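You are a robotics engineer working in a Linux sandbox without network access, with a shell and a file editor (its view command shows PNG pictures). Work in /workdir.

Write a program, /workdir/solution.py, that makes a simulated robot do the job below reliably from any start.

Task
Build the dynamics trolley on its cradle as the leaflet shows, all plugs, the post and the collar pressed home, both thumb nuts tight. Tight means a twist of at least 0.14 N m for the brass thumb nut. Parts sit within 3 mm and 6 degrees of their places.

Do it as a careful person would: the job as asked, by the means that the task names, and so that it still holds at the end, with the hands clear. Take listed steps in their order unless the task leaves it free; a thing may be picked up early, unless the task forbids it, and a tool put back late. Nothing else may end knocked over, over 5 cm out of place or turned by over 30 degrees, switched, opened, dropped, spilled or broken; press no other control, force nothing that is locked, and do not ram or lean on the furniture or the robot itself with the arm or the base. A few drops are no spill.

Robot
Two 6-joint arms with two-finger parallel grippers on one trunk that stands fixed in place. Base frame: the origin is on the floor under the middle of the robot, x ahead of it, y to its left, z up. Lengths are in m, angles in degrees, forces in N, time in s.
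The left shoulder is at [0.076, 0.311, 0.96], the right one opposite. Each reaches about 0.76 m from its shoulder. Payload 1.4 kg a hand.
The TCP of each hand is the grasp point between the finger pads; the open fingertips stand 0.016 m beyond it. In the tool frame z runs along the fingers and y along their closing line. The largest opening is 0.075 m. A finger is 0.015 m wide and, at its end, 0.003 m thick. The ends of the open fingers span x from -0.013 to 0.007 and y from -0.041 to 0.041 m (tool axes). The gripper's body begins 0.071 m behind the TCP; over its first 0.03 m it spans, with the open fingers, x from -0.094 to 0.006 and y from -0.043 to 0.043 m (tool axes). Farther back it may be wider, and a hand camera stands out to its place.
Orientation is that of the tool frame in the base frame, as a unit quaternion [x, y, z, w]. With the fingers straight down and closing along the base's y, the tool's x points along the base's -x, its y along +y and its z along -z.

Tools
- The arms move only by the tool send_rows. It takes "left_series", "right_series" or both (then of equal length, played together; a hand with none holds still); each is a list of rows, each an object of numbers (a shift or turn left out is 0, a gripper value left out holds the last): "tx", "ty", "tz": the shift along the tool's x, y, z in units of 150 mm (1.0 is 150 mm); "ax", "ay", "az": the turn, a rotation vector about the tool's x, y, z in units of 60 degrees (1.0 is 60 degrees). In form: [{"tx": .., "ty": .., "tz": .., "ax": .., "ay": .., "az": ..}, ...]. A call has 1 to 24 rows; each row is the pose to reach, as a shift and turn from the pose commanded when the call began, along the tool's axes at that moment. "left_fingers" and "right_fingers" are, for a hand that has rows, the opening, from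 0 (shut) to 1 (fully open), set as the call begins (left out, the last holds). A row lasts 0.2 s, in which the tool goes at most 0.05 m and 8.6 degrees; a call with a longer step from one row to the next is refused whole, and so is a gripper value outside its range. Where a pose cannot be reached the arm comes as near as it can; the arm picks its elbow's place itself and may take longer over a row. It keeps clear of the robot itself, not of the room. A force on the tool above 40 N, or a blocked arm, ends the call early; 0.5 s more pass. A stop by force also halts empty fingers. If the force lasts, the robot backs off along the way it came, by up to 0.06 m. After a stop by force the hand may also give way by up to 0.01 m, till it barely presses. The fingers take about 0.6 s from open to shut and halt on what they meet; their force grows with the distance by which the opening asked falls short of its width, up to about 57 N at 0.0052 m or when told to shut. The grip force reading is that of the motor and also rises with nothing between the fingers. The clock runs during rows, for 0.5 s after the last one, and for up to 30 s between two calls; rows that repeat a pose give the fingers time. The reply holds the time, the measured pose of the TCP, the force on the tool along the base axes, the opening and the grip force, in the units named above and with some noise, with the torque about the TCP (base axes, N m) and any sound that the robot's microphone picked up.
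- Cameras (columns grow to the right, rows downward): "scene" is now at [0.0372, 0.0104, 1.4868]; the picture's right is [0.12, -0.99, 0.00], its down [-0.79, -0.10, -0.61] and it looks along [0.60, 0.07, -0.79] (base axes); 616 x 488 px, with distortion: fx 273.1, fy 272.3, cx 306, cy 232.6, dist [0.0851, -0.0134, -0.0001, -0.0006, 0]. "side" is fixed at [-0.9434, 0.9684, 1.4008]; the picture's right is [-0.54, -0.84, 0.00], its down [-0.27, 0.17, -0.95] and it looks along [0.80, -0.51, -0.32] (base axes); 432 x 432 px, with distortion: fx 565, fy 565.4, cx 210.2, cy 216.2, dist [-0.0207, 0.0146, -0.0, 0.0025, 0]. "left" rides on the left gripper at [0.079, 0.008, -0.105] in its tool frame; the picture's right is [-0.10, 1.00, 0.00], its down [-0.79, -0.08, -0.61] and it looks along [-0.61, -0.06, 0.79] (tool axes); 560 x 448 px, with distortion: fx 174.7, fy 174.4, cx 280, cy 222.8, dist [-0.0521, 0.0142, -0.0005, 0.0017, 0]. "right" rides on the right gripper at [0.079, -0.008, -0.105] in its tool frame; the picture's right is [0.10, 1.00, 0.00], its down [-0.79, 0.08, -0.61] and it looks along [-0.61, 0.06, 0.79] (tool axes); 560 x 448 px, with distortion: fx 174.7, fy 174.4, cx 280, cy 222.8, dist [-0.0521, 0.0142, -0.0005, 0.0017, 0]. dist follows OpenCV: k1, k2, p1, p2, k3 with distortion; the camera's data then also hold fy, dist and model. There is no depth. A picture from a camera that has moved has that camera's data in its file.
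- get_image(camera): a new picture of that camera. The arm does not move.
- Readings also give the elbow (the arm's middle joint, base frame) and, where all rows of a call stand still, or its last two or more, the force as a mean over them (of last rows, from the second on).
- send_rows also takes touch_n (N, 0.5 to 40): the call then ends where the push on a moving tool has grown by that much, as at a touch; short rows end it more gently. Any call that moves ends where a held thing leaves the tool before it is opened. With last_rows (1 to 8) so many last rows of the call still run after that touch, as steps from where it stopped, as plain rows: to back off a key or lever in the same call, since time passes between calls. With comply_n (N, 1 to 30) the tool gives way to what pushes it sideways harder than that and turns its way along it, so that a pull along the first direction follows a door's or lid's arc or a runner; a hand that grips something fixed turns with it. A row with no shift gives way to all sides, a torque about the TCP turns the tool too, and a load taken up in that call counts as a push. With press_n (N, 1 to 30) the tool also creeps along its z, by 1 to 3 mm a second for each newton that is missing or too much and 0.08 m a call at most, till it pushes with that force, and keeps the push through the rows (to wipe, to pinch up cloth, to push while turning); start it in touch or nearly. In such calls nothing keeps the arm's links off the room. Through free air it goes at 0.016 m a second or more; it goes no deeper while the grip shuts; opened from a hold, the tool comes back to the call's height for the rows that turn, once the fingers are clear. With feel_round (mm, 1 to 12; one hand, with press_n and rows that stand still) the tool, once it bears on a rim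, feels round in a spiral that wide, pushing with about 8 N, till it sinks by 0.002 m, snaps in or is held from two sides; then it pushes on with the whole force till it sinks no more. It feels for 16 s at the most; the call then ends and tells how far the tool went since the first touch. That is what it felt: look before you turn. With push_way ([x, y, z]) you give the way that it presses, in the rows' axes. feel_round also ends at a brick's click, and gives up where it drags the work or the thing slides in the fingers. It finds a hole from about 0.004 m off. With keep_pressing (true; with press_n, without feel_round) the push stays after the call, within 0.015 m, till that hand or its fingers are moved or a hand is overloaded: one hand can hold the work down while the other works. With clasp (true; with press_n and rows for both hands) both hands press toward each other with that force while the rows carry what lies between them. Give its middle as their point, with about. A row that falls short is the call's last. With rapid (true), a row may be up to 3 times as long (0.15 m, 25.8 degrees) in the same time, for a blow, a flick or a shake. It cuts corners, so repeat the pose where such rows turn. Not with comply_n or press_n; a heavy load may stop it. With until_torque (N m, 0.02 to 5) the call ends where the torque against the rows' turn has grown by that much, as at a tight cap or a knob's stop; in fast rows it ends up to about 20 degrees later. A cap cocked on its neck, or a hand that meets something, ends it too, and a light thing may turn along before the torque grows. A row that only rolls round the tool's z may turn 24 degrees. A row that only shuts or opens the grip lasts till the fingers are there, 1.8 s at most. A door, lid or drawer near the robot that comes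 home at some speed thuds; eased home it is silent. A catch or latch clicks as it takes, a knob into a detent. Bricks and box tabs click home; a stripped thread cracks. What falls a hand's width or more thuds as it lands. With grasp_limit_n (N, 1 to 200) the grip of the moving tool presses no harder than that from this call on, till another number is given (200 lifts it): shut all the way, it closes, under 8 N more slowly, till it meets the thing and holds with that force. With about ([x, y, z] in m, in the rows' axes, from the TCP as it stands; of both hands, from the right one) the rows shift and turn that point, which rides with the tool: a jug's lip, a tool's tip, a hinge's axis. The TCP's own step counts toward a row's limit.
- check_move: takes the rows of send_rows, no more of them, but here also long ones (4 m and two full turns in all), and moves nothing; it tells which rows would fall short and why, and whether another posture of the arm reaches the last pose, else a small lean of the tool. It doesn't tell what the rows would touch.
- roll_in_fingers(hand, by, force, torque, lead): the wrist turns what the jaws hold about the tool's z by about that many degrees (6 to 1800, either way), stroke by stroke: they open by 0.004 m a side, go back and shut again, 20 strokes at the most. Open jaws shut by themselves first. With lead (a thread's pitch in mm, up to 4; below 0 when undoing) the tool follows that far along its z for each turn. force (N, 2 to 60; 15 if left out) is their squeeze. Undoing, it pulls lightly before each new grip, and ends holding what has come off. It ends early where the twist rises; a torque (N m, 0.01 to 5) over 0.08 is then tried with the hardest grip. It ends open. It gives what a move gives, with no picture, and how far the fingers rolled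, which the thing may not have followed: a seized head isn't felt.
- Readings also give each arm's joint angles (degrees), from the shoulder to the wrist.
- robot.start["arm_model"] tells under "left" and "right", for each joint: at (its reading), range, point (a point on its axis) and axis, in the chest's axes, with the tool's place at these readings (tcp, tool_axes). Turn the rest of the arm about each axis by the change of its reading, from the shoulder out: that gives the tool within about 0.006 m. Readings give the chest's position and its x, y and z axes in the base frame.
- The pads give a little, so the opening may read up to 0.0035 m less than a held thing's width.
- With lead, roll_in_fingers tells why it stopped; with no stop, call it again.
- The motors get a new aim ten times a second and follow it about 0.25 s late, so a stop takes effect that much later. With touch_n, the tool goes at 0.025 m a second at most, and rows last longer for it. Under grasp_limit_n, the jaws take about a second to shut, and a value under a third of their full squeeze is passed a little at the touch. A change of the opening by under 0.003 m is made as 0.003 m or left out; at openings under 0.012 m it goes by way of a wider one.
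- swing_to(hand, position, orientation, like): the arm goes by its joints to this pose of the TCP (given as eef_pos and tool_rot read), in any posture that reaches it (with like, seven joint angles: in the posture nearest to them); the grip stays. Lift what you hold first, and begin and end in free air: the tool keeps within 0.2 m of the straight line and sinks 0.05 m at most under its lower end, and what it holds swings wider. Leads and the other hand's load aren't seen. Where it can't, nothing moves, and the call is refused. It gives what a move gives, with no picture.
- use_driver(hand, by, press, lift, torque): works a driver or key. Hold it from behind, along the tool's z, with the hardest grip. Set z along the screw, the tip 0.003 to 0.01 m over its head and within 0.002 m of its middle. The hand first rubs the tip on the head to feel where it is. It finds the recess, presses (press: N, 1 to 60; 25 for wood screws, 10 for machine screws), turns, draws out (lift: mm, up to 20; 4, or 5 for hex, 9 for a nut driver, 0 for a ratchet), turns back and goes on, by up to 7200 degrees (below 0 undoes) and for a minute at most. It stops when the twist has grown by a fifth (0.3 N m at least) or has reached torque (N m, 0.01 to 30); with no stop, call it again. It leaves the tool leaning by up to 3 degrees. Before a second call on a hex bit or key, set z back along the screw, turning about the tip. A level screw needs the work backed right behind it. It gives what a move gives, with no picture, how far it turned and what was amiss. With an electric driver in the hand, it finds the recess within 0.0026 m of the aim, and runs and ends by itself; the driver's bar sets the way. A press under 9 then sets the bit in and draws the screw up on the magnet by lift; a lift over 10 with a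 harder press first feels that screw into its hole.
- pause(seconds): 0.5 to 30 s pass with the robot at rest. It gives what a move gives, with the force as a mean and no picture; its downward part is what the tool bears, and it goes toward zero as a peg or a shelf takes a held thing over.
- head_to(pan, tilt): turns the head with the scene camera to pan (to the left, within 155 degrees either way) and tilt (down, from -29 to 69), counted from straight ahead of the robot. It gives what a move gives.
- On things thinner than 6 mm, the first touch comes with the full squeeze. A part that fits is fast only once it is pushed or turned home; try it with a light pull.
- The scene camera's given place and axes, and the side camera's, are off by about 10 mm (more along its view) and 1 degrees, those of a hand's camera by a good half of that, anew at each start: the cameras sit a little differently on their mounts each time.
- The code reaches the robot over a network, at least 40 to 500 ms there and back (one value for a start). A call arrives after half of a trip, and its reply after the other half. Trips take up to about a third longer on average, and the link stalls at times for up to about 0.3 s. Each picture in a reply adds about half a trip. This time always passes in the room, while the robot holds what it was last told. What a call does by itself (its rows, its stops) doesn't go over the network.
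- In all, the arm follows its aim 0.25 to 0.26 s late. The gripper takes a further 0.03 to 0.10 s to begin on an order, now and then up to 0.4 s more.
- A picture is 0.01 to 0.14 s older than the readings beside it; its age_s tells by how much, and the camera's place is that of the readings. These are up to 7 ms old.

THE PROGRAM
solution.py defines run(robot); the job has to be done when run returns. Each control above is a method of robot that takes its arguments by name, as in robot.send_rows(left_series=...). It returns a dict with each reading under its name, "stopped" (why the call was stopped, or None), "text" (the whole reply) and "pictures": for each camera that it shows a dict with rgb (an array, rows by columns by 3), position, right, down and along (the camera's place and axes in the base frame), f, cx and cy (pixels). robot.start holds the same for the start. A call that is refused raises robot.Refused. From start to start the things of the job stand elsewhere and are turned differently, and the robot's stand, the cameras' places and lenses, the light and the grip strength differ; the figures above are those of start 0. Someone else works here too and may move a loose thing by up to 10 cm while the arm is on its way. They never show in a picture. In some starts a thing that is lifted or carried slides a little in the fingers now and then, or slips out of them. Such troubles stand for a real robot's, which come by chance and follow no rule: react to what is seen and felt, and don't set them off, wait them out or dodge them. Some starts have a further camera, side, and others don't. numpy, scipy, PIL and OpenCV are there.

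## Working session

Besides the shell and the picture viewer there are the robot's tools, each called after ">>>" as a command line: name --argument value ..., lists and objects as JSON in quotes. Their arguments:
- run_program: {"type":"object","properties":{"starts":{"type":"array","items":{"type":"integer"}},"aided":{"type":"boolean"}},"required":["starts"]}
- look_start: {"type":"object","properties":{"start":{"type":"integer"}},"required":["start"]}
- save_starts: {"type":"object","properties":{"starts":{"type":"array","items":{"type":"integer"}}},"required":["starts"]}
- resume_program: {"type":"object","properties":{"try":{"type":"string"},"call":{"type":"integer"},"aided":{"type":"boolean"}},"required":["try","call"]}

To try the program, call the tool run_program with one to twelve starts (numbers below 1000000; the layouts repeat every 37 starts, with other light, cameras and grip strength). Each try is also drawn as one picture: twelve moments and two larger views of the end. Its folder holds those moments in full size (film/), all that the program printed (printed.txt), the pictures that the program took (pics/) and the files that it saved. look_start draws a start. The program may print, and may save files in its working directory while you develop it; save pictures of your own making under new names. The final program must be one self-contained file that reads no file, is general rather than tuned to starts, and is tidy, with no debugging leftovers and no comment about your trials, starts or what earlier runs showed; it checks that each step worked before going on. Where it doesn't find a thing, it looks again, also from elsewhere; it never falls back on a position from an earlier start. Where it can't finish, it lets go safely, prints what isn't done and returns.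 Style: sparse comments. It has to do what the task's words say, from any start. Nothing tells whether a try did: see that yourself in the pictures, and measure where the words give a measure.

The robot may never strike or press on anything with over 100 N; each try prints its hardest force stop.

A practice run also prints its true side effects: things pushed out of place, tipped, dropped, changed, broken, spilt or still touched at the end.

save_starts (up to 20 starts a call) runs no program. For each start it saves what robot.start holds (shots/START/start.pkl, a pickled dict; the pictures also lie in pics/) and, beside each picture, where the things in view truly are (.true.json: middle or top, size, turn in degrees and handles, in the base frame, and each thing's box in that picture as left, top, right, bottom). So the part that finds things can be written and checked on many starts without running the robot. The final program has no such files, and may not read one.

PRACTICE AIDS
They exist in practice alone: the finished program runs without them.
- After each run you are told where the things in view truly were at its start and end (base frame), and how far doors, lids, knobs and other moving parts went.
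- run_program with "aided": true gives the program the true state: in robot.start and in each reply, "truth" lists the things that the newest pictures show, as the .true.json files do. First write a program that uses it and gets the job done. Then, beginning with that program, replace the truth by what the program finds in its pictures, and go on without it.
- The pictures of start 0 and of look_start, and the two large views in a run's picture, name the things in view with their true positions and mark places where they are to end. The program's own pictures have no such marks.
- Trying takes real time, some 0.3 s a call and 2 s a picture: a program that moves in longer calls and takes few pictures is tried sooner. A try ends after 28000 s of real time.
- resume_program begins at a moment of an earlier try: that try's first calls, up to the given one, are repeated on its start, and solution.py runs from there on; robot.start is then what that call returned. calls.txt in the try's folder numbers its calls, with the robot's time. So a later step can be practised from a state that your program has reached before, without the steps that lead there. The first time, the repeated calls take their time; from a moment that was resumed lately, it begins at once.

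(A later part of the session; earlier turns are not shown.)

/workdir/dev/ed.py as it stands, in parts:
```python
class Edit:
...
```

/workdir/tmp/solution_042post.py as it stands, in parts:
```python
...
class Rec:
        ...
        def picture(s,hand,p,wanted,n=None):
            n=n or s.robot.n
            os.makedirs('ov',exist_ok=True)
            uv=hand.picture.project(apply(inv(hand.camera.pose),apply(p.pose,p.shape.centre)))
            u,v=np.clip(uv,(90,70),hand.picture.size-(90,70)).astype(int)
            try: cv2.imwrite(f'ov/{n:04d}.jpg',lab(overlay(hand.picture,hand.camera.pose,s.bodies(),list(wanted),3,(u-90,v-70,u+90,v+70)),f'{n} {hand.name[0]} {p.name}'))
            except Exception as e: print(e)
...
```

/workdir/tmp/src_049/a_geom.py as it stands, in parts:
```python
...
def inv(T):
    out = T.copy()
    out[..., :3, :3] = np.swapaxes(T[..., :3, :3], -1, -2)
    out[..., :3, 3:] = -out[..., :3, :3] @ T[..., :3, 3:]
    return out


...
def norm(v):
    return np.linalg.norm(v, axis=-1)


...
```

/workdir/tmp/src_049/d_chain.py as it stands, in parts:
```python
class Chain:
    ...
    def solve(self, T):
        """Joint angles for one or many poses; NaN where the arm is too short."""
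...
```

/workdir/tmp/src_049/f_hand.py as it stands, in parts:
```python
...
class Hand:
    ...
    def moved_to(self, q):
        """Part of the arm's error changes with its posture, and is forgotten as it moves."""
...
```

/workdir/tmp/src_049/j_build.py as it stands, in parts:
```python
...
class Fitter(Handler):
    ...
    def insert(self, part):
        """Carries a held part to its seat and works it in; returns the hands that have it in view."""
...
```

```bash
cd /workdir && cat src/b_models.py src/d_chain.py; cat tmp/dt.py tmp/pv.py; cat dev/ed.py dev/rp.py
```

```text
GREY, WOOD, PLATE, BROWN = (140, 140, 129), (164, 129, 86), (60, 60, 60), (112, 76, 46)
BLUE, WHITE, RED, GREEN = (33, 58, 106), (212, 208, 202), (168, 45, 36), (50, 107, 62)
YELLOW, BRASS, BLACK, IRON = (185, 146, 40), (145, 113, 45), (40, 39, 41), (66, 65, 70)
STEEL, ALLOY, FINGER, WALL = (160, 157, 155), (150, 148, 152), (66, 63, 62), (220, 215, 210)
BOTH = (-1, 1)
TABLE = 740.0


def pins(*places):
    return [rod(2, place, span, 2, (124, 123, 121), tip, shade=0.12, glint=0.75)
            for place in places for span, tip in (((-7, 0), 2), ((-7, -10), 0.7))]


def room_shapes(x, y):
    """The table top and what stands around it, for a cradle at x, y."""
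    top = box((x - 243, x + 555), (y - 733, y + 800), (-30, 0), GREY, drawn=False)
    others = [box((-400, 163), 420, (600, 885), (70, 68, 70), drawn=False),
              box((-500, 2500), 2500, (-10, 0), (80, 80, 82), drawn=False),
              box((x + 560, x + 570), 2500, (0, 2500), WALL, drawn=False),
              box((-500, 1300), (y - 745, y - 733), (0, 2500), WALL, drawn=False),
              box((-500, 1300), (2000, 2010), (0, 2500), WALL, drawn=False),
              Solid([(x + d, y + s * 270, TABLE + z) for d, z in ((165, 0), (330, 0), (230, 260), (330, 260)) for s in BOTH],
                    (215, 208, 195), drawn=False),
              box((x + 25, x + 285), (y + 495, y + 780), (TABLE, TABLE + 50), None)]
    return Shape(top), Shape(*others)


def cradle_shape():
    solids = [box(147.7, 58.5, (0, 15.5), PLATE), box(130, 24.6, (15.5, 35.1), BROWN)]
    for s in BOTH:
        solids.append(box((s * 130.5, s * 138.7), 24.6, (15.5, 39.2), BROWN))
        solids += [box((s * 37.5, s * 52.6), (t * 29.5, t * 36.5), (15.5, 39.2), BROWN) for t in BOTH]
    return Shape(*solids)


def chassis_shape():
    solids = [box(130, 29, (35.1, 38.8), BLUE)]
    for s, end, shade in ((-1, WHITE, (85, 82, 76)), (1, RED, (75, 12, 12))):
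        solids += [box((s * 110, s * 130), 29, (38.8, 50.7), end), box(84.6, (s * 24.1, s * 29), (38.8, 50.7), BLUE),
                   rod(2, (s * 52, 0), (38.8, 65), 8, BLUE), rod(2, (s * 52, 0), (65, 82.7), 3, STEEL),
                   box((s * 31, s * 33.3), 17.8, (38.8, 47), BLUE, drawn=False)]
        for t in BOTH:
            x, wall = s * 88 + t * 12.5, (t * 24.1, t * 29)
            solids += [box((x - 7.2, x + 7.2), 8.6, (38.8, 49.2), BLUE), hole(x, 0, 49.2, 2.7, (8, 13, 26)),
                       hole(s * 120, t * 9, 50.7, 2.7, shade), box((s * 91.4, s * 110), wall, (38.8, 50.7), BLUE),
                       box((s * 84.6, s * 91.4), wall, (38.8, 43.7), (185, 182, 176)),
                       box((s * 13, s * 31), (t * 15.6, t * 17.8), (38.8, 47), BLUE, drawn=False)]
    return Shape(*solids)


@functools.lru_cache(64)
def hand_shape(hand, opening):
    """The gripper in its tool frame, with its camera and wrist."""
    levels = [(16, 5.8, -4.7, -0.25, 2.4), (6, 6.2, -15.6, -0.05, 3.9), (-4, 5, -23.7, 0.2, 6.5),
              (-16, 6.5, -35.4, 1.1, 8.6), (-30, 6, -47, 1.7, 15), (-50, 6.5, -80, 2, 28)]
    side = 7.8 if hand == 'left' else -7.8
    solids = [box((-94, 7), 44, (-102, -57), None), rod(2, (-44, 0), (-205, -102), 33, None),
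              box((-12, 74), (side - 5, side + 5), (-120, -109), None),
              box((73, 100), (side - 13, side + 13), (-129, -106), None)]
    for s in BOTH:
        rings = [[(x, s * (opening / 2 + y), z) for x, y in ((front, face), (front, out), (back, face), (back, 0.4 * face + 0.6 * out))]
                 for z, front, back, face, out in levels]
        solids += [Solid(rings[k] + rings[k + 1], FINGER, drawn=k < 4) for k in range(5)]
        solids.append(box((-92, 7), (s * (opening / 2 + 2), s * (opening / 2 + 29)), (-70, -50), None))
    return Shape(*solids)


@functools.lru_cache(None)
def hand_skin(hand, fine):
    """Points on the shut gripper, and the side to which each goes as it opens."""
    shape = hand_shape(hand, 20)
    frame, fingers = Shape(*shape.solids[:4]), Shape(*shape.solids[4:])
    if fine:
        tips, rest = fingers.skin(2.5), fingers.skin(6)
        points = [frame.skin(11), tips[tips[:, 2] > -6], rest[rest[:, 2] <= -6]]
    else:
        corners = np.unique(fingers.corners, axis=0)
        points = [Shape(shape.solids[0], shape.solids[3]).corners, corners[np.isin(corners[:, 2], (16, 6, -16, -50))]]
    side = np.r_[np.zeros(len(points[0])), np.sign(np.vstack(points[1:])[:, 1])][:, None] * EY
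    return np.vstack(points) - 10 * side, side


def hand_points(hand, opening, fine=True):
    points, side = hand_skin(hand, fine)
    return points + side * np.asarray(opening)[..., None, None] / 2


class Kind:
    """A sort of part. holds: (pose, half sizes, axes along which the fingers may close).

    turns: how many turns about z leave it unchanged. weight is in N. shows: the least score that it has in a picture.
    corner: the slopes along x and y with which it is lowered. poke: the opening of fingers that press on its top.
    falls: the height over its seat from which it slides home by itself. play: how far off its seat it still goes in.
    row: half the span of a plug's pins along x and y. spared: further room that the fingers keep out of.
    """

    def __init__(self, solids, holds, turns, pressed=False, play=0.6, weight=0.15, flips=False, shows=0.25,
                 corner=(0, 0), poke=0, falls=2, thin=False, row=np.inf, spared=()):
        self.shape, self.bulk = Shape(*solids), Shape(*solids, *spared)
        self.holds, self.pressed, self.play, self.weight, self.falls = holds, pressed, play, weight, falls
        self.round, self.flips, self.shows, self.thin, self.row = turns > 2, flips, shows, thin, row
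        self.plug = pressed and not self.round
        self.same = np.array([turn(EZ, 360 * k / turns) @ turn(EX, 180 * f) for f in range(1 + flips) for k in range(turns)])
        self.colour, self.corner, self.poke = solids[0].colour, np.r_[corner, 0], poke

    def rocked(self, x, y):
        """The turn that takes the corner on those sides down."""
        return step(np.r_[0, 0, 0, np.cross(EZ, self.corner * (x, y, 0))])

    def grips(self):
        return make_grips(self)


def disc(radius, height, bore, colour, shade, **kw):
    solids = [rod(2, (0, 0), (0, height), radius, colour), hole(0, 0, height, bore, shade)]
    return Kind(solids, [(at(z=height / 2), (0, radius, height / 2), 'y')], 24, **kw)


def make_kinds():
    plug = pins((0, -9), (0, 9))
    block = [(at(0, y, 8.8), (8.7, 7.7, 8.8), 'x') for y in (-8, 8)] + [(at(z=8.8), (8.7, 15.7, 8.8), 'xy')]
    wheels = [rod(2, (0, 0), (-36.5, 36.5), 2.4, (135, 130, 128))]
    for s in BOTH:
        wheels += [rod(2, (0, 0), (s * 36.5, s * 43.8), 23, BLACK), rod(2, (0, 0), (s * 36.4, s * 43.9), 19.8, (190, 183, 172)),
                   rod(2, (0, 0), (s * 31, s * 36.5), 5, (180, 173, 162), drawn=False)]
    deck = [box(105, 27, (0, 6.2), ALLOY, shade=0.3), rod(2, (0, 0), (6.2, 13.8), 12.8, BLACK), hole(0, 0, 13.8, 4, (12, 12, 12)),
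            box((-100, -80), 20, (6.2, 11), GREEN)]
    for s in BOTH:
        deck += [hole(s * 52, 0, 6.2, 3.3, (60, 55, 52)), hole(-90, s * 9, 11, 2.5, (18, 50, 25))]
    boss = [(turn(EZ, yaw) @ at(z=10), (12.8, 0, 3.8), 'x') for yaw in range(-60, 61, 15)]
    ring = rod(2, (-18, 0), (7.9, 10.1), 8, None)
    return {
        'wheel set': Kind(wheels, [(at(z=16.5), (0, 2.4, 8), 'y'), (at(z=40.1), (0, 23, 3.6), 'y'),
                                   (at(15, 0, 40.1), (7, 10, 3.7), 'z')], 24, weight=0.4, flips=True),
        'ballast': Kind([box(30, 15, (0, 20), IRON)], [(at(z=10), (30, 15, 10), 'xy')], 2, weight=2.6, corner=(0.05, 0.1)),
        'keeper': Kind([box(19.8, 8.6, (0, 14), YELLOW)] + pins((-12.5, 0), (12.5, 0)),
                       [(at(z=7), (19.8, 8.6, 7), 'xyz'), (at(11, 0, 7), (8.8, 8.6, 7), 'y')], 2, True, 0.75, row=(12.5, 0)),
        'tow eye': Kind([box(8.7, 15.7, (0, 17.6), WHITE, shade=0.3), ring] + plug, block, 1, True, 0.75, row=(0, 9),
                        spared=[rod(2, (-18, 0), (7, 11), 8.8, None)]),
        'buffer': Kind([box(8.7, 15.7, (0, 17.6), RED), rod(0, (0, 9), (8.7, 18), 3.8, STEEL),
                        rod(0, (0, 9), (18, 27.3), 7.8, BLACK)] + plug, block, 1, True, 0.75, row=(0, 9)),
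        'deck': Kind(deck, [(at(z=3.1), (15, 27, 3.1), 'y'), *boss], 1, weight=1.5),
        'nut': Kind([rod(2, (0, 0), (4, 14), 10.8, BRASS), rod(2, (0, 0), (0, 4), 7, BRASS), hole(0, 0, 14, 3.2, (45, 30, 10))],
                    [(at(z=9), (0, 10.5, 5), 'y')], 24),
        'post': Kind([rod(2, (0, 0), span, radius, (128, 124, 122), shiny=True) for span, radius in (((0, 46), 5.6), ((-13, 0), 3.8))],
                     [(at(z=30), (0, 5.6, 15), 'y')], 24, True, shows=-1),
        'brass mass': disc(24, 7, 6.5, BRASS, (110, 85, 55), weight=1, falls=10),
        'red mass': disc(24, 11, 6.5, RED, (80, 25, 20), weight=1, falls=10),
        'clip': Kind([box(9.6, 13.8, (0, 15.4), GREEN), box(14.8, 7, (12, 31.8), GREEN)] + plug,
                     [(at(z=23), (14.8, 7, 8.8), 'xy'), (at(z=7.5), (9.6, 13.8, 7.5), 'xy')], 2, True, 0.75, row=(0, 9),
                     spared=[box(9.6, 13.8, (15, 18), None)]),
        'collar': disc(12, 14, 6.4, (52, 51, 54), (20, 18, 17), pressed=True, poke=15),
        'card': Kind([box(45, 1, (0, 25.8), BLACK)] + [box((s * 20.2, s * 45), 1, (25.8, 55), BLACK) for s in BOTH],
                     [(at(32.6, 0, 42), (12.4, 1, 13), 'y'), (at(z=19), (18, 1, 6.8), 'y')], 2, falls=8, thin=True),
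        'stand': Kind([rod(2, (0, 0), span, radius, WOOD, drawn=False) for span, radius in (((0, 10), 12), ((10, 16), 4.7))],
                      [(at(z=5), (0, 12, 5), 'y')], 24, shows=-1),
    }


ON_ITS_WHEELS = turn(EX, 90)
BOARD = box(125, 140, (0, 22), WOOD)
BOARDS = [
    ([box((s * 60, s * 85), (76, 124), (22, 32), WOOD, drawn=False) for s in BOTH]
     + [hole(83 + s * 12.5, y, 22, 3.3, (55, 38, 20)) for s in BOTH for y in (-105, -45)],
     [('deck', at(0, 100, 32)), ('ballast', at(-60, 35, 22)), ('wheel set', at(-76, -75, 45) @ ON_ITS_WHEELS),
      ('wheel set', at(2, -75, 45) @ ON_ITS_WHEELS), ('keeper', at(83, -45, 22)), ('keeper', at(83, -105, 22))]),
    ([box(30, (110 + s * 1.5, 110 + s * 9), (22, 34), (160, 120, 78)) for s in BOTH],
     [('card', at(0, 110, 22)), ('clip', at(-85, 45, 22)), ('tow eye', at(-5, 45, 22)), ('buffer', at(65, 45, 22)),
      ('brass mass', at(-80, -25, 32)), ('brass mass', at(0, -25, 32)), ('red mass', at(80, -25, 32)),
      ('nut', at(-85, -100, 22)), ('nut', at(-20, -100, 22)), ('collar', at(35, -100, 22)), ('post', at(85, -100, 22))]),
]
# The leaflet's steps: the part, what carries it, its place there, and its way from the first touch to that place.
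STEPS = [
    ('wheel set', 'chassis', at(88, 0, 46.2) @ ON_ITS_WHEELS, 8), ('wheel set', 'chassis', at(-88, 0, 46.2) @ ON_ITS_WHEELS, 8),
    ('ballast', 'chassis', at(0, 0, 38.8), 8),
    ('keeper', 'chassis', at(88, 0, 49.2), 10), ('keeper', 'chassis', at(-88, 0, 49.2), 10),
    ('tow eye', 'chassis', at(-120, 0, 50.7), 10), ('buffer', 'chassis', at(120, 0, 50.7), 10),
    ('deck', 'chassis', at(0, 0, 65), 17.7),
    ('nut', 'chassis', at(-52, 0, 77), 5.8), ('nut', 'chassis', at(52, 0, 77), 5.8),
    ('post', 'deck', at(0, 0, 13.8), 13),
    ('brass mass', 'deck', at(0, 0, 13.8), 46), ('brass mass', 'deck', at(0, 0, 20.8), 39), ('red mass', 'deck', at(0, 0, 27.8), 32),
    ('clip', 'deck', at(-90, 0, 11), 10), ('collar', 'deck', at(0, 0, 38.8), 21),
    ('card', 'clip', at(0, 0, 15.4), 16.4),
]
class Chain:
    """The kinematics of one arm."""

    STRAIGHT = np.radians([0, 0, 90, 0, 90, 0])

    def __init__(self, model, chest):
        self.used = norm(np.array(model['axis'])) > 0.5
        self.limits = np.radians(model['range'])[self.used]
        # Turned farther inward, the arm meets the neck.
        self.limits[0, 1] = np.radians(64)
        self.zero = np.radians(model['at'])[self.used]
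        self.points = (np.array(model['point'])[self.used] + chest) * 1000
        self.axes = unit(np.array(model['axis'])[self.used])
        self.tool = at(*(np.array(model['tcp']) + chest) * 1000)
        self.tool[:3, :3] = Rotation.from_matrix(np.transpose(model['tool_axes'])).as_matrix()
        self.tool, self.points, self.axes = self.frames(self.STRAIGHT)
        self.zero = self.STRAIGHT
        self.signs = np.sign((self.axes * [EZ, -EY, -EY, -EY, EZ, EX]).sum(1))
        self.wrist = np.r_[self.points[4, :2], self.points[5, 2]]

    def frames(self, q):
        """The tool's pose, and a point on each joint's axis with its direction."""
        R, t = np.eye(3), np.zeros(3)
        points, axes = np.empty((2, 6, 3))
        for j, (point, axis) in enumerate(zip(self.points, self.axes)):
            points[j], axes[j] = R @ point + t, R @ axis
            R = R @ cv2.Rodrigues(axis * (q[j] - self.zero[j]))[0]
            t = points[j] - R @ point
        T = at(*t)
        T[:3, :3] = R
        return T @ self.tool, points, axes

    def pose(self, q):
        return self.frames(q)[0]

    def jacobian(self, q, point=np.zeros(3)):
        """Shift of a point that rides with the tool, and the tool's turn, for each joint."""
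        _, points, axes = self.frames(q)
        return np.vstack([np.cross(axes, point - points).T, axes.T])

    def solve(self, T):
        """Joint angles for one or many poses; NaN where the arm is too short."""
        D = T @ inv(self.tool)
        ahead, side = D[..., :3, 0], D[..., :3, 1]
        wrist = D[..., :3, :3] @ self.wrist + D[..., :3, 3]
        flat = (wrist - self.points[0])[..., :2] @ [1, 1j]
        yaw = np.angle(flat)
        aim = ahead[..., :2] @ [1, 1j] * np.exp(-1j * yaw)
        pitch = np.arctan2(ahead[..., 2], aim.real)
        shoulder, elbow, hand, end = np.vstack([self.points[1:4], self.wrist])[:, ::2] @ [1, 1j]
        upper, fore = elbow - shoulder, hand - elbow
        goal = self.points[0, 0] + np.abs(flat) + 1j * wrist[..., 2] - shoulder - (end - hand) * np.exp(1j * pitch)
        cosine = (np.abs(goal) ** 2 - abs(upper) ** 2 - abs(fore) ** 2) / (2 * abs(upper * fore))
        bend = -np.arccos(np.where(np.abs(cosine) <= 1, cosine, np.nan)) - np.angle(fore / upper)
        with np.errstate(invalid='ignore'):
            lift = np.angle(goal / (upper + fore * np.exp(1j * bend)))
        up = np.stack([-np.sin(pitch) * np.cos(yaw), -np.sin(pitch) * np.sin(yaw), np.cos(pitch)], -1)
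        roll = np.arctan2((side * up).sum(-1), (side * np.cross(up, ahead)).sum(-1))
        angles = np.stack([yaw, lift, bend, pitch - lift - bend, np.arcsin(np.clip(aim.imag, -1, 1)), roll], -1)
        return self.STRAIGHT + ((angles + np.pi) % (2 * np.pi) - np.pi) * self.signs

    def bounds(self, ease=0):
        """The joints' ranges without the awkward postures; ease lets a posture be so much more awkward."""
        low = np.array([-100, -60, 30, -90, 15, -180]) - ease * np.array([1, 1, 0.6, 1, 1, 1])
        high = np.array([100, 110, 160, 90, 165, 180]) + ease
        return np.maximum(self.limits[:, 0], np.radians(low)), np.minimum(self.limits[:, 1], np.radians(high))

    def room(self, q, ease=0):
        """Degrees left to the nearest bound."""
        low, high = self.bounds(ease)
        return np.nan_to_num(np.degrees(np.minimum(q - low, high - q).min(-1)), nan=-99.0)
import sys; sys.path.insert(0,'/workdir/dev')
from rp import *
import lib
files=sorted(glob.glob('/workdir/tmp/decks/*.pkl'))
if len(sys.argv)>1: files=[f for f in files if any(a in f for a in sys.argv[1:])]
ims=[]
for f in files:
    c=load(f); part,eyes,a=c._args
    before=part.local.copy(); t=time.time(); rs=[]
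    c.look=lambda *a:{}
    c.locate=lambda *a:rs.append(Finder.locate(c,*a)) or rs[-1]
    c.study(eyes,part,trust=a[2]); r=rs[0]
    tr=[t for t in c._truth if NAMES.get(t['name'])=='deck'][0]
    tilt=np.degrees(np.arccos(min(part.pose[2,2],1)))
    print(f[-12:-4],f'{r:.2f}',six(unstep(inv(before)@part.local)),'err',fmt(np.array(tr['centre'])*1000-part.middle),'tilt',tr['tilt'],f'{tilt:.1f}',tr['yaw'],f'{np.degrees(np.arctan2(part.pose[1,0],part.pose[0,0])):.1f}',f'{time.time()-t:.0f}s')
    if len(sys.argv)>1:
        for e in eyes:
            uv=e.picture.project(apply(inv(e.camera.pose),part.middle)); u,v=np.clip(uv,(140,80),e.picture.size-(140,80)).astype(int)
            ims.append(overlay(e.picture,e.camera.pose,c.bodies(),[part],3,(u-140,v-80,u+140,v+80)))
if ims: grid(ims,2)
import sys; sys.path.insert(0,'/workdir/dev')
from rp import *
def crop(c,e,part,half=40,S=4,wire=True):
    pic,cam=e.picture,e.camera.pose
    a,b=pic.project(apply(inv(cam)@part.pose,np.array([(0,0,3.),(0,0,20)])))
    ang=np.degrees(np.arctan2(*(b-a)[::-1]))+90
    M=cv2.getRotationMatrix2D(tuple(a),ang,S); M[:,2]+=np.array([half*S*.75,half*S])-a
    im=cv2.warpAffine(np.clip(pic.rgb[...,::-1],0,255).astype(np.uint8),M,(int(half*S*1.5),half*2*S),flags=cv2.INTER_CUBIC)
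    if wire:
        side=unit(np.cross(part.pose[:3,2],part.pose[:3,3]-cam[:3,3]))
        for z in range(-13,47,4):
            for s in BOTH:
                q=M@np.r_[pic.project(apply(inv(cam),apply(part.pose,(0,0,z))+s*side*(3.8 if z<0 else 5.6))),1]
                cv2.circle(im,tuple(int(x) for x in q),1,(0,255,0),-1)
    return im
if __name__=='__main__':
    ims=[]
    for a in sys.argv[1:]:
        for f in sorted(glob.glob(f'/workdir/tmp/posts/{a}*.pkl'))[:2]:
            c=load(f); part,eyes,_=c._args
            ims+=[lab(crop(c,e,part),f[-12:-4]) for e in eyes]
    grid(ims,8)
class Edit:
    def __init__(s,f): s.f='/workdir/'+(f if '/' in f else [x for x in ('src/'+y for y in __import__('os').listdir('/workdir/src')) if x.startswith('src/'+f+'_')][0]); s.s=open(s.f).read()
    def __call__(s,a,b):
        assert a in s.s,a
        s.s=s.s.replace(a,b); open(s.f,'w').write(s.s); return s
    def between(s,a,b,new):
        i=s.s.index(a); j=s.s.index(b,i) if b else len(s.s); s.s=s.s[:i]+new+s.s[j:]; open(s.f,'w').write(s.s); return s
"""state(run, call): the builder as it was at that call of a dbg run (SRC must be that run's source)"""
from lib import *
import lib
Dev=talkative(TOP)
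def state(run,until,hook=None,loud=False):
    d=f'/workdir/runs/{run}'; ns=[int(os.path.basename(f)[1:-4]) for f in glob.glob(d+'/s[0-9]*.pkl')]; n=max([k for k in ns if k<=until],default=0)
    r=Again(run,n,until); cwd=os.getcwd(); os.makedirs('/workdir/tmp/rp',exist_ok=True); os.chdir('/workdir/tmp/rp')
    with contextlib.redirect_stdout(sys.stdout if loud else open('log.txt','w')):
        if n: c=load(f'{d}/s{n}.pkl',r); del c.todo[0]
        else: c=Dev(r)
        if hook: hook(c)
        try:
            if not n: c.persist('looking round',lambda a:c.survey())
            while c.todo: c.mount(*c.todo[0]); del c.todo[0]
            c.persist('putting the board back',c.put_back)
        except Again.Halt: pass
    os.chdir(cwd); return c
def wire(hand,items,centre,half=45,S=6):
    pic,cam=hand.picture,hand.camera.pose; u,v=pic.project(apply(inv(cam),centre)).astype(int)
    im=cv2.resize(np.clip(pic.rgb[v-half:v+half,u-half:u+half,::-1],0,255).astype(np.uint8),None,fx=S,fy=S,interpolation=cv2.INTER_CUBIC)
    for pts,col in items:
        for q in (pic.project(apply(inv(cam),pts))-(u-half,v-half)+.5)*S: cv2.circle(im,tuple(int(x) for x in q),1,col,-1)
    return cv2.rotate(im,cv2.ROTATE_180)
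def circle(T,x,y,z,r): return apply(T,np.array([(x+r*np.cos(a),y+r*np.sin(a),z) for a in np.arange(0,6.28,.3)]))
```

```bash
cd /workdir && cat src/f_hand.py && cat dev/lib.py | head -120
```

```text
EASE = 12


class Hand:
    """One arm. Its joints trail their aim by their friction, and they and its base truly stand off their readings."""

    STIFFNESS = np.array([66, 66, 66, 9.5, 9.5, 9.5]) * 1000
    DRIFT = np.radians([0.17, 0.17, 0.2, 0.4, 0.35, 0.3])
    SCATTER = np.radians([0.07, 0.08, 0.09, 0.07, 0.06, 0.06])

    def __init__(self, belief, name, start):
        self.belief, self.name, self.side = belief, name, 1 if name == 'left' else -1
        self.chain = Chain(start['arm_model'][name], np.array(start['chest position']))
        self.parent, self.local = None, np.zeros(15)
        self.slot = belief.enrol(self, np.r_[np.radians([0.6, 0.8, 0.8, 3.5, 3.5, 3.5]), self.DRIFT, 3.5, 3.5, 3.5])
        # The readings are about right at the fingertips in a middle posture, whatever the joints' errors.
        middle = at(380, 300 * self.side, 830) @ turn(EY, 180)
        self.shifts = np.c_[-self.chain.jacobian(self.chain.solve(middle), middle[:3, 3])[:3], np.zeros((3, 6)), np.eye(3)]
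        self.q = np.radians(start[name + '_joint angles'])[self.chain.used]
        self.read(start)
        self.picture = Picture(start['pictures'][name])
        self.mount = inv(self.chain.pose(self.q)) @ self.picture.stated
        self.camera = Body(belief, name, None, self, self.mount, spread((3.5, 3.5, 7), 0.5))
        self.aim, self.synced, self.asked = self.q, False, self.opening
        self.drag, self.trim = np.radians([0.22, 0.22, 0.17, 0.4, 0.55, 0.6]), np.radians([-0.08, -0.17, -0.1, 0, 0, 0])
        self.stiction = np.radians([0, 0.35, 0.25, 0.15, 0.1, 0.2])
        self.held, self.width, self.emptied, self._cache = None, 0, False, (None, None)
        self.home = self.chain.solve(at(290, 450 * self.side, 980) @ turn(EY, 180))

    @property
    def error(self):
        return self.local[:6] + self.local[6:12]

    @property
    def base(self):
        return at(*self.shifts @ self.local)

    @property
    def pose(self):
        key = np.r_[self.q, self.local]
        if not np.array_equal(key, self._cache[0]):
            self._cache = key, self.pose_at(self.q)
        return self._cache[1]

    @property
    def bias(self):
        """How far off the aim has to lie for the joints to bear no load but what the hand carries."""
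        if not self.held or self.held.parent is not self:
            return self.trim
        return self.trim + self.held.kind.weight * self.jacobian(self.held.middle)[2] / self.STIFFNESS

    @property
    def shape(self):
        return hand_shape(self.name, round(self.opening * 4) / 4)

    def loosen(self):
        """Allows for the bending of a loaded arm."""
        own = self.slot.start + np.arange(6, 12)
        self.belief.cover[own, own] += (2.5 * self.DRIFT) ** 2

    def nudge(self, change):
        self.local = self.local + change

    def twists(self):
        out = np.zeros((6, len(self.belief.cover)))
        out[:, self.slot] = np.c_[np.tile(self.jacobian(np.zeros(3)), 2), np.zeros((6, 3))] + np.eye(6, 3) @ self.shifts
        return out

    def jacobian(self, point):
        return self.chain.jacobian(self.q + self.error, point - self.base[:3, 3])

    def joints(self, T):
        return self.chain.solve(inv(self.base) @ T) - self.error

    def pose_at(self, q):
        return self.base @ self.chain.pose(q + self.error)

    def room(self, T, ease=0):
        return self.chain.room(self.joints(T), ease)

    def nearest(self, T):
        """Joint angles for a pose, or for the nearest one within reach."""
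        if self.room(T, EASE) >= 1.5:
            return self.joints(T)

        def miss(q):
            return unstep(inv(T) @ self.pose_at(q)) * np.repeat([1, 120], 3)

        low, high = self.chain.bounds(EASE)
        return least_squares(miss, np.clip(self.q, low + 0.03, high - 0.03), bounds=(low + 0.026, high - 0.026)).x

    def read(self, reply):
        """Takes a reply's readings; the tool's pose and the elbow refine the rounded joint angles."""
        def value(key):
            return np.array(reply[f'{self.name}_{key}'])

        q = np.radians(value('joint angles'))[self.chain.used]
        T, points, axes = self.chain.frames(q)
        J = self.chain.jacobian(q, T[:3, 3])
        elbow = np.cross(axes, points[2] - points).T * (np.arange(6) < 2)
        gap = np.r_[np.zeros(6), (value('eef_pos') * 1000 - T[:3, 3]) / 0.08, (value('elbow') * 1000 - points[2]) / 0.15,
                    rotvec(Rotation.from_quat(value('tool_rot')).as_matrix() @ T[:3, :3].T) / 9e-4]
        A = np.vstack([np.eye(6) / 6e-4, J[:3] / 0.08, elbow / 0.15, J[3:] / 9e-4])
        self.moved_to(q + np.linalg.lstsq(A, gap, rcond=None)[0])
        self.opening, self.force, self.torque = float(value('opening')) * 1000, value('ft_force'), value('ft_torque')

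    def moved_to(self, q):
        """Part of the arm's error changes with its posture, and is forgotten as it moves."""
        keep = np.exp(-np.degrees(np.abs(q - self.q).max()) / 25)
        own, cover = self.slot.start + np.arange(6, 12), self.belief.cover
        cover[own] *= keep
        cover[:, own] *= keep
        cover[own, own] += (1 - keep ** 2) * self.DRIFT ** 2
        self.q, self.local = q, self.local * np.repeat([1, keep, 1], (6, 6, 3))

    def friction(self, q):
        """How far each joint trails its aim; that grows with the weight it bears."""
        T, points, axes = self.chain.frames(q)
        middles = np.array([points[1:3].mean(0), points[2:4].mean(0), points[4], apply(T, (-30, 0, -100))])
        torques = (np.cross(middles - points[:, None], EZ) * axes[:, None]).sum(2)
        borne = np.arange(4) >= np.array([0, 0, 1, 2, 3, 3])[:, None]
        return self.drag + 0.11 * np.abs(torques * borne @ (9.8, 11.8, 7.8, 8.8)) / self.STIFFNESS

    def lead(self, path):
        """Aims that draw the joints along a path against their friction."""
        aims, last = [], self.q
        pull = np.clip((self.aim - self.bias - self.q) / self.friction(self.q), -1, 1)
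        for q in path:
            pull = np.clip(pull + (q - last) / np.radians(0.08), -1, 1)
            aims.append(q + self.bias + pull * self.friction(q))
            last = q
        return aims

    def spheres(self, q):
        """Middles of balls of radius 42 that cover the arm's links."""
        points = apply(self.base, self.chain.frames(q + self.error)[1])
        return np.vstack([points[0]] + [np.linspace(points[j], points[j + 1], n) for j, n in ((1, 7), (2, 7), (3, 3))])
import sys,os,pickle,time,glob,traceback,json
sys.path.insert(0,'/workdir/dev')
for _f in sorted(glob.glob(os.environ.get('SRC','/workdir/src')+'/*.py')): exec(compile(open(_f).read(),_f,'exec'))
np.set_printoptions(precision=2,suppress=True,linewidth=170)
from show import grid,lab
from truth import things
def overlay(pic,cam,bodies,wanted,scale=3,box=None,flip=True):
    im=cv2.resize(np.clip(pic.rgb[...,::-1],0,255).astype(np.uint8),None,fx=scale,fy=scale,interpolation=cv2.INTER_CUBIC)
    o=Outline(pic,cam,[(b.shape,b.pose) for b in bodies],[bodies.index(b) for b in wanted],3)
    if len(o.uv):
        for (u,v),m in zip((o.uv+.5)*scale-.5,o.match()): cv2.circle(im,(int(u*16),int(v*16)),13,(0,255,0) if m>.3 else (255,0,255),-1,cv2.LINE_AA,4)
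    if box: im=im[box[1]*scale:box[3]*scale,box[0]*scale:box[2]*scale]
    return cv2.rotate(im,cv2.ROTATE_180) if flip else im
class Rec:
    """Records all calls."""
    def __init__(s,robot,n=0): pickle.dump(robot.start,open("start.pkl","wb")); s.robot=robot; s.start=robot.start; s.Refused=robot.Refused; s.log=[]; s.n=n; s.t=0; s.truth=s.last_truth=None
    def __getattr__(s,name):
        if name.startswith('__'): raise AttributeError(name)
        def f(**k):
            r=getattr(s.robot,name)(**k); s.n+=1; s.t=r.get('time_s',s.t)
            with open('calls.pkl','ab') as fh: pickle.dump((s.n,name,k,{a:b for a,b in r.items() if a!='pictures'}),fh)
            if r.get('pictures'):
                os.makedirs('raw',exist_ok=True); pickle.dump(r,open(f'raw/{s.n:04d}.pkl','wb'))
            if 'truth' in r: s.last_truth=r['truth']
            if 'truth' in r and name=='get_image': s.truth=r['truth']
            return r
        return f
    def save(s): pickle.dump(s.start,open('start.pkl','wb'))
def calls(d):
    out={}
    with open(d+'/calls.pkl','rb') as f, contextlib.suppress(EOFError):
        while 1: n,*r=pickle.load(f); out[n]=r
    return out
class Replay:
    Refused=RuntimeError
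    def __init__(s,run): s.start,s.log=pickle.load(open(glob.glob(f'/workdir/runs/{run}/log.pkl')[0],'rb')); s.i=0; s.n=0; s.t=0; s.truth=s.last_truth=None
    def __getattr__(s,name):
        if name.startswith('__'): raise AttributeError(name)
        def f(**k):
            n,nm,kk,r=s.log[s.i]; assert nm==name,(n,nm,name); s.i+=1; s.n=n; s.t=r.get('time_s',s.t)
            if 'truth' in r: s.last_truth=r['truth']
            if 'truth' in r and name=='get_image': s.truth=r['truth']
            return r
        return f
def dump(c,name):
    r=c.robot; c.robot=None
    try:
        class P(pickle.Pickler):
            def persistent_id(s,o):
                for k,v in c.kinds.items():
                    if o is v: return ('kind',k)
                    if o is v.shape: return ('shape',k)
                if o is c.kinds: return ('kinds',0)
                if isinstance(o,type) and globals().get(o.__name__) is o: return ('cls',o.__name__)
        for h in c.hands: h.picture._tones={}
        P(open(name,'wb')).dump(c)
    finally: c.robot=r
def load(name,robot=None):
    kinds=make_kinds()
    class U(pickle.Unpickler):
        def persistent_load(s,p): return globals()[p[1]] if p[0]=='cls' else kinds if p[0]=='kinds' else kinds[p[1]] if p[0]=='kind' else kinds[p[1]].shape
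    c=U(open(name,'rb')).load(); c.robot=robot; return c
def fmt(v,n=1): return '['+' '.join(f'{x:.{n}f}' for x in np.ravel(v))+']'
def six(d): return fmt(d[:3])+fmt(np.degrees(d[3:]))
NAMES={'wheel set':'wheel set','ballast block':'ballast','trolley deck':'deck','brass mass':'brass mass','red mass':'red mass','timing card':'card','axle keeper':'keeper','brass thumb nut':'nut','mass post':'post','grip collar':'collar','card clip':'clip','red buffer':'buffer','tow hitch':'tow eye'}
def talkative(base):
    class Dev(base):
        def say(s,*a): print(f'#{s.robot.n} {s.robot.t:.0f}s',*a,flush=True)
        def call(s,control,**k):
            r=super().call(control,**k)
            extra=[l for l in r['text'].split('\n') if l.strip() and not l.startswith(('time_s','left_','right_','chest','head')) and 'joints allow' not in l]
            extra=[l for l in extra if not l.startswith('stops so far')]
            if extra: s.say('   TEXT',' | '.join(extra)[:400],fmt(max((h.force for h in s.hands),key=norm)))
            return r
        def look(s,hand,*wanted):
            sc=super().look(hand,*wanted); s.compare()
            if wanted:
                p=s.current if s.current in wanted else None; first=wanted[0]
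                if p or not (s.current and s.holder(s.current)): s.say(f'  look {hand.name[0]}',first.name,f'{sc.get(first,9):.2f}',*([p.name,f'{sc.get(p,9):.2f}'] if p else []))
                s.picture(hand,p or s.current or first,wanted)
            return sc
        def true(s,part,ref=None):
            ts=[t for t in s.robot.last_truth or [] if NAMES.get(t['name'])==part.name]
            if not ts: return 'T?'
            t=min(ts,key=lambda t:norm(np.array(t['centre'])*1000-part.middle))
            return 'T'+fmt(np.array(t['centre'])*1000-(part.middle if ref is None else ref))+f"/{t['tilt']}"
        def state(s,part):
            o=s.offset(part); h=s.holder(part)
            return fmt(o[0])+f'{o[1]:.0f} '+s.true(part,apply(part.carrier.pose@part.place,part.shape.centre))+(' F'+fmt(h.force,0) if h else '')
        def locate(s,part,eyes,*a):
            before=part.local.copy(); t=time.time(); r=super().locate(part,eyes,*a)
            if getattr(s,'mute',0): s.say('    scan',f'{r:.2f}',s.true(part)); return r
            s.say('  locate',''.join(e.name[0] for e in eyes),f'{r:.2f}','moved',six(unstep(inv(before)@part.local)),s.true(part),f'{time.time()-t:.0f}s' if time.time()-t>4 else '')
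            for e in eyes: s.picture(e,part,list(dict.fromkeys(s.family(s.cradle)+[part])),e.pn)
            return r
        def take_picture(s,hand):
            r=super().take_picture(hand)
            if hand: hand.pn=s.robot.n
            return r
        def sink(s,part,h):
            if h<part.travel: s.say('  ready',s.state(part))
            super().sink(part,h); s.say('  sunk',s.state(part))
        def has_entered(s,part):
            r=super().has_entered(part); s.say('ENTER',part.name,r,s.state(part),'lean',round(np.degrees(np.arccos(np.clip(-s.holder(part).pose[2,2],-1,1))))); return r
        def sweep(s,part,*a):
            n=s.robot.n; super().sweep(part,*a)
            if s.robot.n>n: s.say('  swept',s.robot.n-n,s.state(part))
        def zigzag(s,part,*a):
            n=s.robot.n; super().zigzag(part,*a); s.say('  zigzag',s.robot.n-n,s.state(part))
        def gauge(s,part):
            r=super().gauge(part); s.say('  gauge',f'{r:.1f}',s.state(part)); return r
        def lower_home(s,part):
            r=super().lower_home(part); s.say('HOME',part.name,r,s.state(part)); return r
        def push(s,hand,force,point):
            super().push(hand,force,point)
            if norm(force)>8: s.say('  press',fmt(force,0),s.state(s.current),fmt(hand.force,0))
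        def press_home(s,part):
            r=super().press_home(part); s.say('HOME',part.name,part.snapped,s.state(part)); return r
        def review(s,part,eyes):
            r=super().review(part,eyes); s.say('REVIEW',part.name,f'{r:.2f}',s.state(part)); return r
```

```bash
cd /workdir && grep -n TROUBLE runs/049_start342/log.txt | head -20; ls runs/049_start342 | head -30; cat dev/lg.sh; cat tmp/dk.py
```

```text
207:#699 954s TROUBLE Trouble the tow eye does not go in insert2255<bring2703<fit2776<act2925
296:#1054 1362s TROUBLE Trouble the tow eye does not go in insert2255<bring2703<fit2776<act2925
388:#1393 1787s TROUBLE Trouble the tow eye does not go in insert2255<bring2703<fit2776<act2925
688:#2555 3675s TROUBLE IndexError list index out of range fit746<see801<look1028<look2873<study2068<press_home2460<press_home2915<insert2249<bring2703<fit2776<act2925
calls.pkl
calls.txt
film
film.png
log.txt
ov
pics
printed.txt
raw
s120.pkl
s1533.pkl
s1596.pkl
s163.pkl
s1647.pkl
s1895.pkl
s2242.pkl
s2290.pkl
s2342.pkl
s2447.pkl
s2502.pkl
s259.pkl
s334.pkl
s58.pkl
solution.py
start.pkl
#!/bin/bash
# lg.sh RUN FROM TO
awk -v a=$2 -v b=$3 '/^#/{n=substr($1,2)+0} n>=a&&n<=b' /workdir/runs/$1/log.txt | grep -v -E 'TEXT stops so far: [0-9]+ \[|^  File|^    ' | sed -E 's/^(#[0-9]+) [0-9]+s +/\1 /; s/ local  doubt.*//; s/ doubt.*//; s/the commanded pose is now the measured one//; s/-?\b0\.0([] ])/0\1/g' | cut -c1-170
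import sys,glob,re,numpy as np
name=sys.argv[1]
for d in sorted(sum((glob.glob('/workdir/runs/'+a) for a in sys.argv[2:]),[])):
    try: L=open(d+'/log.txt').read().split('\n')
    except Exception: continue
    on=False; out=[]; n=0
    for l in L:
        if 'PLAN' in l:
            on=f'PLAN {name}' in l
            if on: out.append(re.search(r'\[.*\]',l)[0].replace(' ','').replace("'",''))
        if 'DONE' in l: on=False
        if on and ' locate ' in l:
            m=re.search(r'locate (\w+) (\S+) moved \[(.*?)\]\[(.*?)\]',l); out.append(f"{m[2]}/{np.linalg.norm(np.array(m[3].split(),float)):.0f}/{np.linalg.norm(np.array(m[4].split(),float)):.0f}")
        if on and 'ENTER' in l: n+=1
    print(d[-12:],n,' '.join(out[:9]))
```

```bash
cd /workdir && cat > tmp/e1.py <<'EOF'
import sys; sys.path.insert(0,'/workdir/dev')
from ed import Edit
Edit('j')("shift[2] < (1.5 if part.kind.pressed else 3)","shift[2] < (1.5 if part.kind.pressed else 2.6 if part.kind.falls > 2 else 1.9)")
Edit('g')("FAULTS = Trouble, ArithmeticError, ValueError, cv2.error","FAULTS = Trouble, ArithmeticError, LookupError, ValueError, cv2.error")("""            hand.moved_to(hand.chain.solve(picture.stated @ inv(hand.mount)))
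""","""            q = hand.chain.solve(picture.stated @ inv(hand.mount))
            hand.moved_to(q if np.abs(q - hand.q).max() < 0.05 else hand.q)
""")
Edit('j')("""                if force is None or part.snapped and size > 11 or norm(hand.force) > 35:
""","""                if force is None or part.snapped and size > 11 or norm(hand.force) > 35 or hand.q[2] < straightest:
""")("""        part.forced = True
        with contextlib""","""        part.forced, straightest = True, min(np.radians(27), hand.q[2] - np.radians(5))
        with contextlib""")
EOF
python3 tmp/e1.py; bash dev/lg.sh 049_start342 335 720 | cut -c1-150 | head -100
```

```text
#338 PLAN tow eye 15.2 [('r', 17, 10), ('l', 17, 90), ('r', 17, 60)] 2s
#340 look r board 0.76 tow eye 0.81
#343 look r board 0.76 tow eye 0.77
#348 closed 17.4/17.4 [-1.2 0 -1.4][-0.4 -0.1 0]
#349 look r board 0.74 tow eye 0.74
#355 locate rl 0.67 moved [1.2 -4.4 3.8][2.7 -1.4 -0.2] T? 
#358 locate rl 0.62 moved [-0.1 -0.1 -0.1][-0.4 0.4 0.2] T? 
#361 closed 17.1/17.4 [-1.2 -1.9 -1.6][-0.1 -0.4 0.1]
#362 look r tow eye 0.76 tow eye 0.76
#363 look l tow eye 0.68 tow eye 0.68
#367 locate lr 0.74 moved [-0.1 -0.4 0.2][-0.5 -0.1 -0.6] T? 
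#371 locate lr 0.74 moved [0 0.1 0][0.6 -0.5 0] T? 
#375 locate lr 0.66 moved [0.1 0.5 0.4][-0.1 -0.6 0.1] T? 
#380 closed 16.8/17.4 [0.1 0.9 -1.8][-0.3 0.2 1.0]
#381 look l tow eye 0.71 tow eye 0.71
#382 look r tow eye 0.61 tow eye 0.61
#386 locate rl 0.63 moved [-0.9 0 -0.2][-0.9 -0.2 -0.3] T? 
#393 locate rl 0.28 moved [0.3 1.3 0.3][0.3 -0.3 -0.7] T? 
#396 locate rl 0.30 moved [0.1 1.0 0.2][0.2 -0.6 -0.1] T? 
#400 ready [1.0 1.2 17.7]1 T? F[-0 0 -1]
#401 sunk [0.9 1.5 15.5]1 T? F[-3 -4 4]
#415 swept 14 [1.1 1.7 16.5]1 T? F[-1 -0 3]
#416 ENTER tow eye False [-1.4 3.9 10.4]1 T? F[-2 -0 8] lean 60
#417 sunk [0.9 2.4 18.5]1 T? F[2 1 -1]
#423 settle 1.44 in 6
#423 ready [1.7 1.8 17.1]1 T? F[2 2 1]
#424 sunk [1.3 1.7 14.8]1 T? F[-4 -4 4]
#439 swept 15 [1.4 2.0 16.0]1 T? F[-2 -1 2]
#440 ENTER tow eye False [-1.0 4.4 10.3]1 T? F[-1 0 10] lean 60
#441 sunk [1.9 2.5 18.3]1 T? F[4 4 -0]
#444 ready [1.7 1.3 17.1]1 T? F[0 2 -0]
#445 sunk [1.4 1.6 14.7]1 T? F[-3 -4 3]
#459 swept 14 [1.1 2.3 15.9]1 T? F[-0 0 2]
#460 ENTER tow eye False [-1.3 4.4 10.2]1 T? F[-1 0 10] lean 60
#461 sunk [1.6 2.7 18.5]1 T? F[4 4 -1]
#466 ready [1.5 1.7 17.2]1 T? F[-0 1 0]
#467 sunk [1.4 1.6 14.8]1 T? F[-2 -1 4]
#481 swept 14 [1.3 2.0 16.0]1 T? F[-1 -1 1]
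#482 ENTER tow eye False [-1.1 3.9 10.0]1 T? F[-1 -1 8] lean 60
#483 sunk [1.8 2.5 18.3]1 T? F[3 4 -2]
#486 locate rl 0.38 moved [-0.2 2.8 0.2][-0.4 0 -0.2] T? 
#493 settle 3.82 in 6
#493 ready [2.5 3.5 19.3]1 T? F[0 -1 0]
#494 sunk [2.6 3.7 16.1]1 T? F[-4 -4 4]
#514 swept 20 [3.4 2.2 17.5]1 T? F[1 1 2]
#515 ENTER tow eye False [0.8 4.3 11.3]1 T? F[-1 -0 9] lean 61
#516 sunk [3.4 2.5 19.4]1 T? F[3 4 -1]
#523 settle 1.54 in 6
#523 ready [1.7 1.4 18.8]1 T? F[-2 -1 -0]
#524 sunk [1.8 1.6 16.1]1 T? F[-4 -5 4]
#540 swept 16 [1.8 2.0 17.3]1 T? F[-0 -0 2]
#541 ENTER tow eye False [-0.6 4.1 11.0]1 T? F[-2 -0 10] lean 60
#542 sunk [2.1 2.5 19.3]1 T? F[3 4 -0]
#548 settle 1.48 in 6
#548 ready [1.8 2.0 17.6]1 T? F[1 -0 0]
#549 sunk [1.4 1.9 15.2]1 T? F[-1 -2 4]
#565 swept 16 [1.5 1.5 16.9]1 T? F[0 2 2]
#566 ENTER tow eye False [-0.9 3.8 11.0]1 T? F[0 0 10] lean 60
#567 sunk [1.5 1.8 19.0]1 T? F[4 5 -2]
#569 ready [0.7 1.5 17.3]0 T? F[-0 -1 1]
#570 sunk [-0.1 1.8 15.2]0 T? F[-4 -4 4]
#586 swept 16 [1.2 1.3 16.6]0 T? F[-1 0 2]
#587 ENTER tow eye False [-1.3 3.5 10.8]1 T? F[0 1 10] lean 60
#588 sunk [1.2 2.2 18.7]1 T? F[3 3 -1]
#591 locate rl 0.35 moved [-0.1 0.5 -0.1][0.2 0.4 -0.4] T? 
#598 settle 4.16 in 6
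#598 ready [2.7 3.7 19.8]2 T? F[-2 -2 1]
#599 sunk [3.2 3.6 16.4]1 T? F[-5 -4 3]
#617 swept 18 [3.8 2.1 17.7]2 T? F[-3 -4 1]
#618 ENTER tow eye False [1.5 4.6 11.6]1 T? F[-0 0 9] lean 61
#619 sunk [4.2 2.4 19.5]2 T? F[2 1 -2]
#626 settle 1.83 in 6
#626 ready [2.0 2.4 18.7]1 T? F[-1 -2 -0]
#627 sunk [2.3 1.9 15.9]1 T? F[-3 -4 3]
#645 swept 18 [1.7 1.9 17.3]1 T? F[-4 -4 2]
#646 ENTER tow eye False [-0.7 3.9 10.9]1 T? F[-1 -1 10] lean 60
#647 sunk [2.1 2.5 19.0]1 T? F[2 3 -0]
#653 settle 1.78 in 6
#653 ready [2.0 2.2 18.2]1 T? F[-0 -2 0]
#654 sunk [1.7 2.0 15.9]1 T? F[-6 -5 3]
#672 swept 18 [1.6 1.7 16.8]1 T? F[-2 -2 2]
#673 ENTER tow eye False [-0.6 3.9 10.7]1 T? F[-1 -2 10] lean 60
#674 sunk [1.8 2.4 18.7]1 T? F[-0 -1 -0]
#680 settle 1.24 in 6
#680 ready [1.3 2.1 17.8]0 T? F[-3 -4 0]
#681 sunk [2.1 1.8 15.1]0 T? F[-5 -4 4]
#697 swept 16 [2.0 1.9 16.4]0 T? F[-4 -4 0]
#698 ENTER tow eye False [-0.4 4.5 10.5]1 T? F[-1 2 11] lean 60
#699 sunk [2.4 2.2 18.3]0 T? F[1 3 -1]
#699 TROUBLE Trouble the tow eye does not go in insert2255<bring2703<fit2776<act2925
Fitting the tow eye, attempt 1: the tow eye does not go in.
#704 PLAN tow eye 4.1 [('r', 17, 60)] 0s
#709 scan 0.44 T?
#709 scan 0.55 T?
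#709 scan 0.53 T?
#711 scan 0.54 T?
#711 EXAMINE moved [0.5 -2.7 -0.3][0.1 -0.3 2.2] T? tilt 31 0.54
#718 locate rl 0.38 moved [-0.3 0 0.1][0 0.3 -0.3] T? 
```

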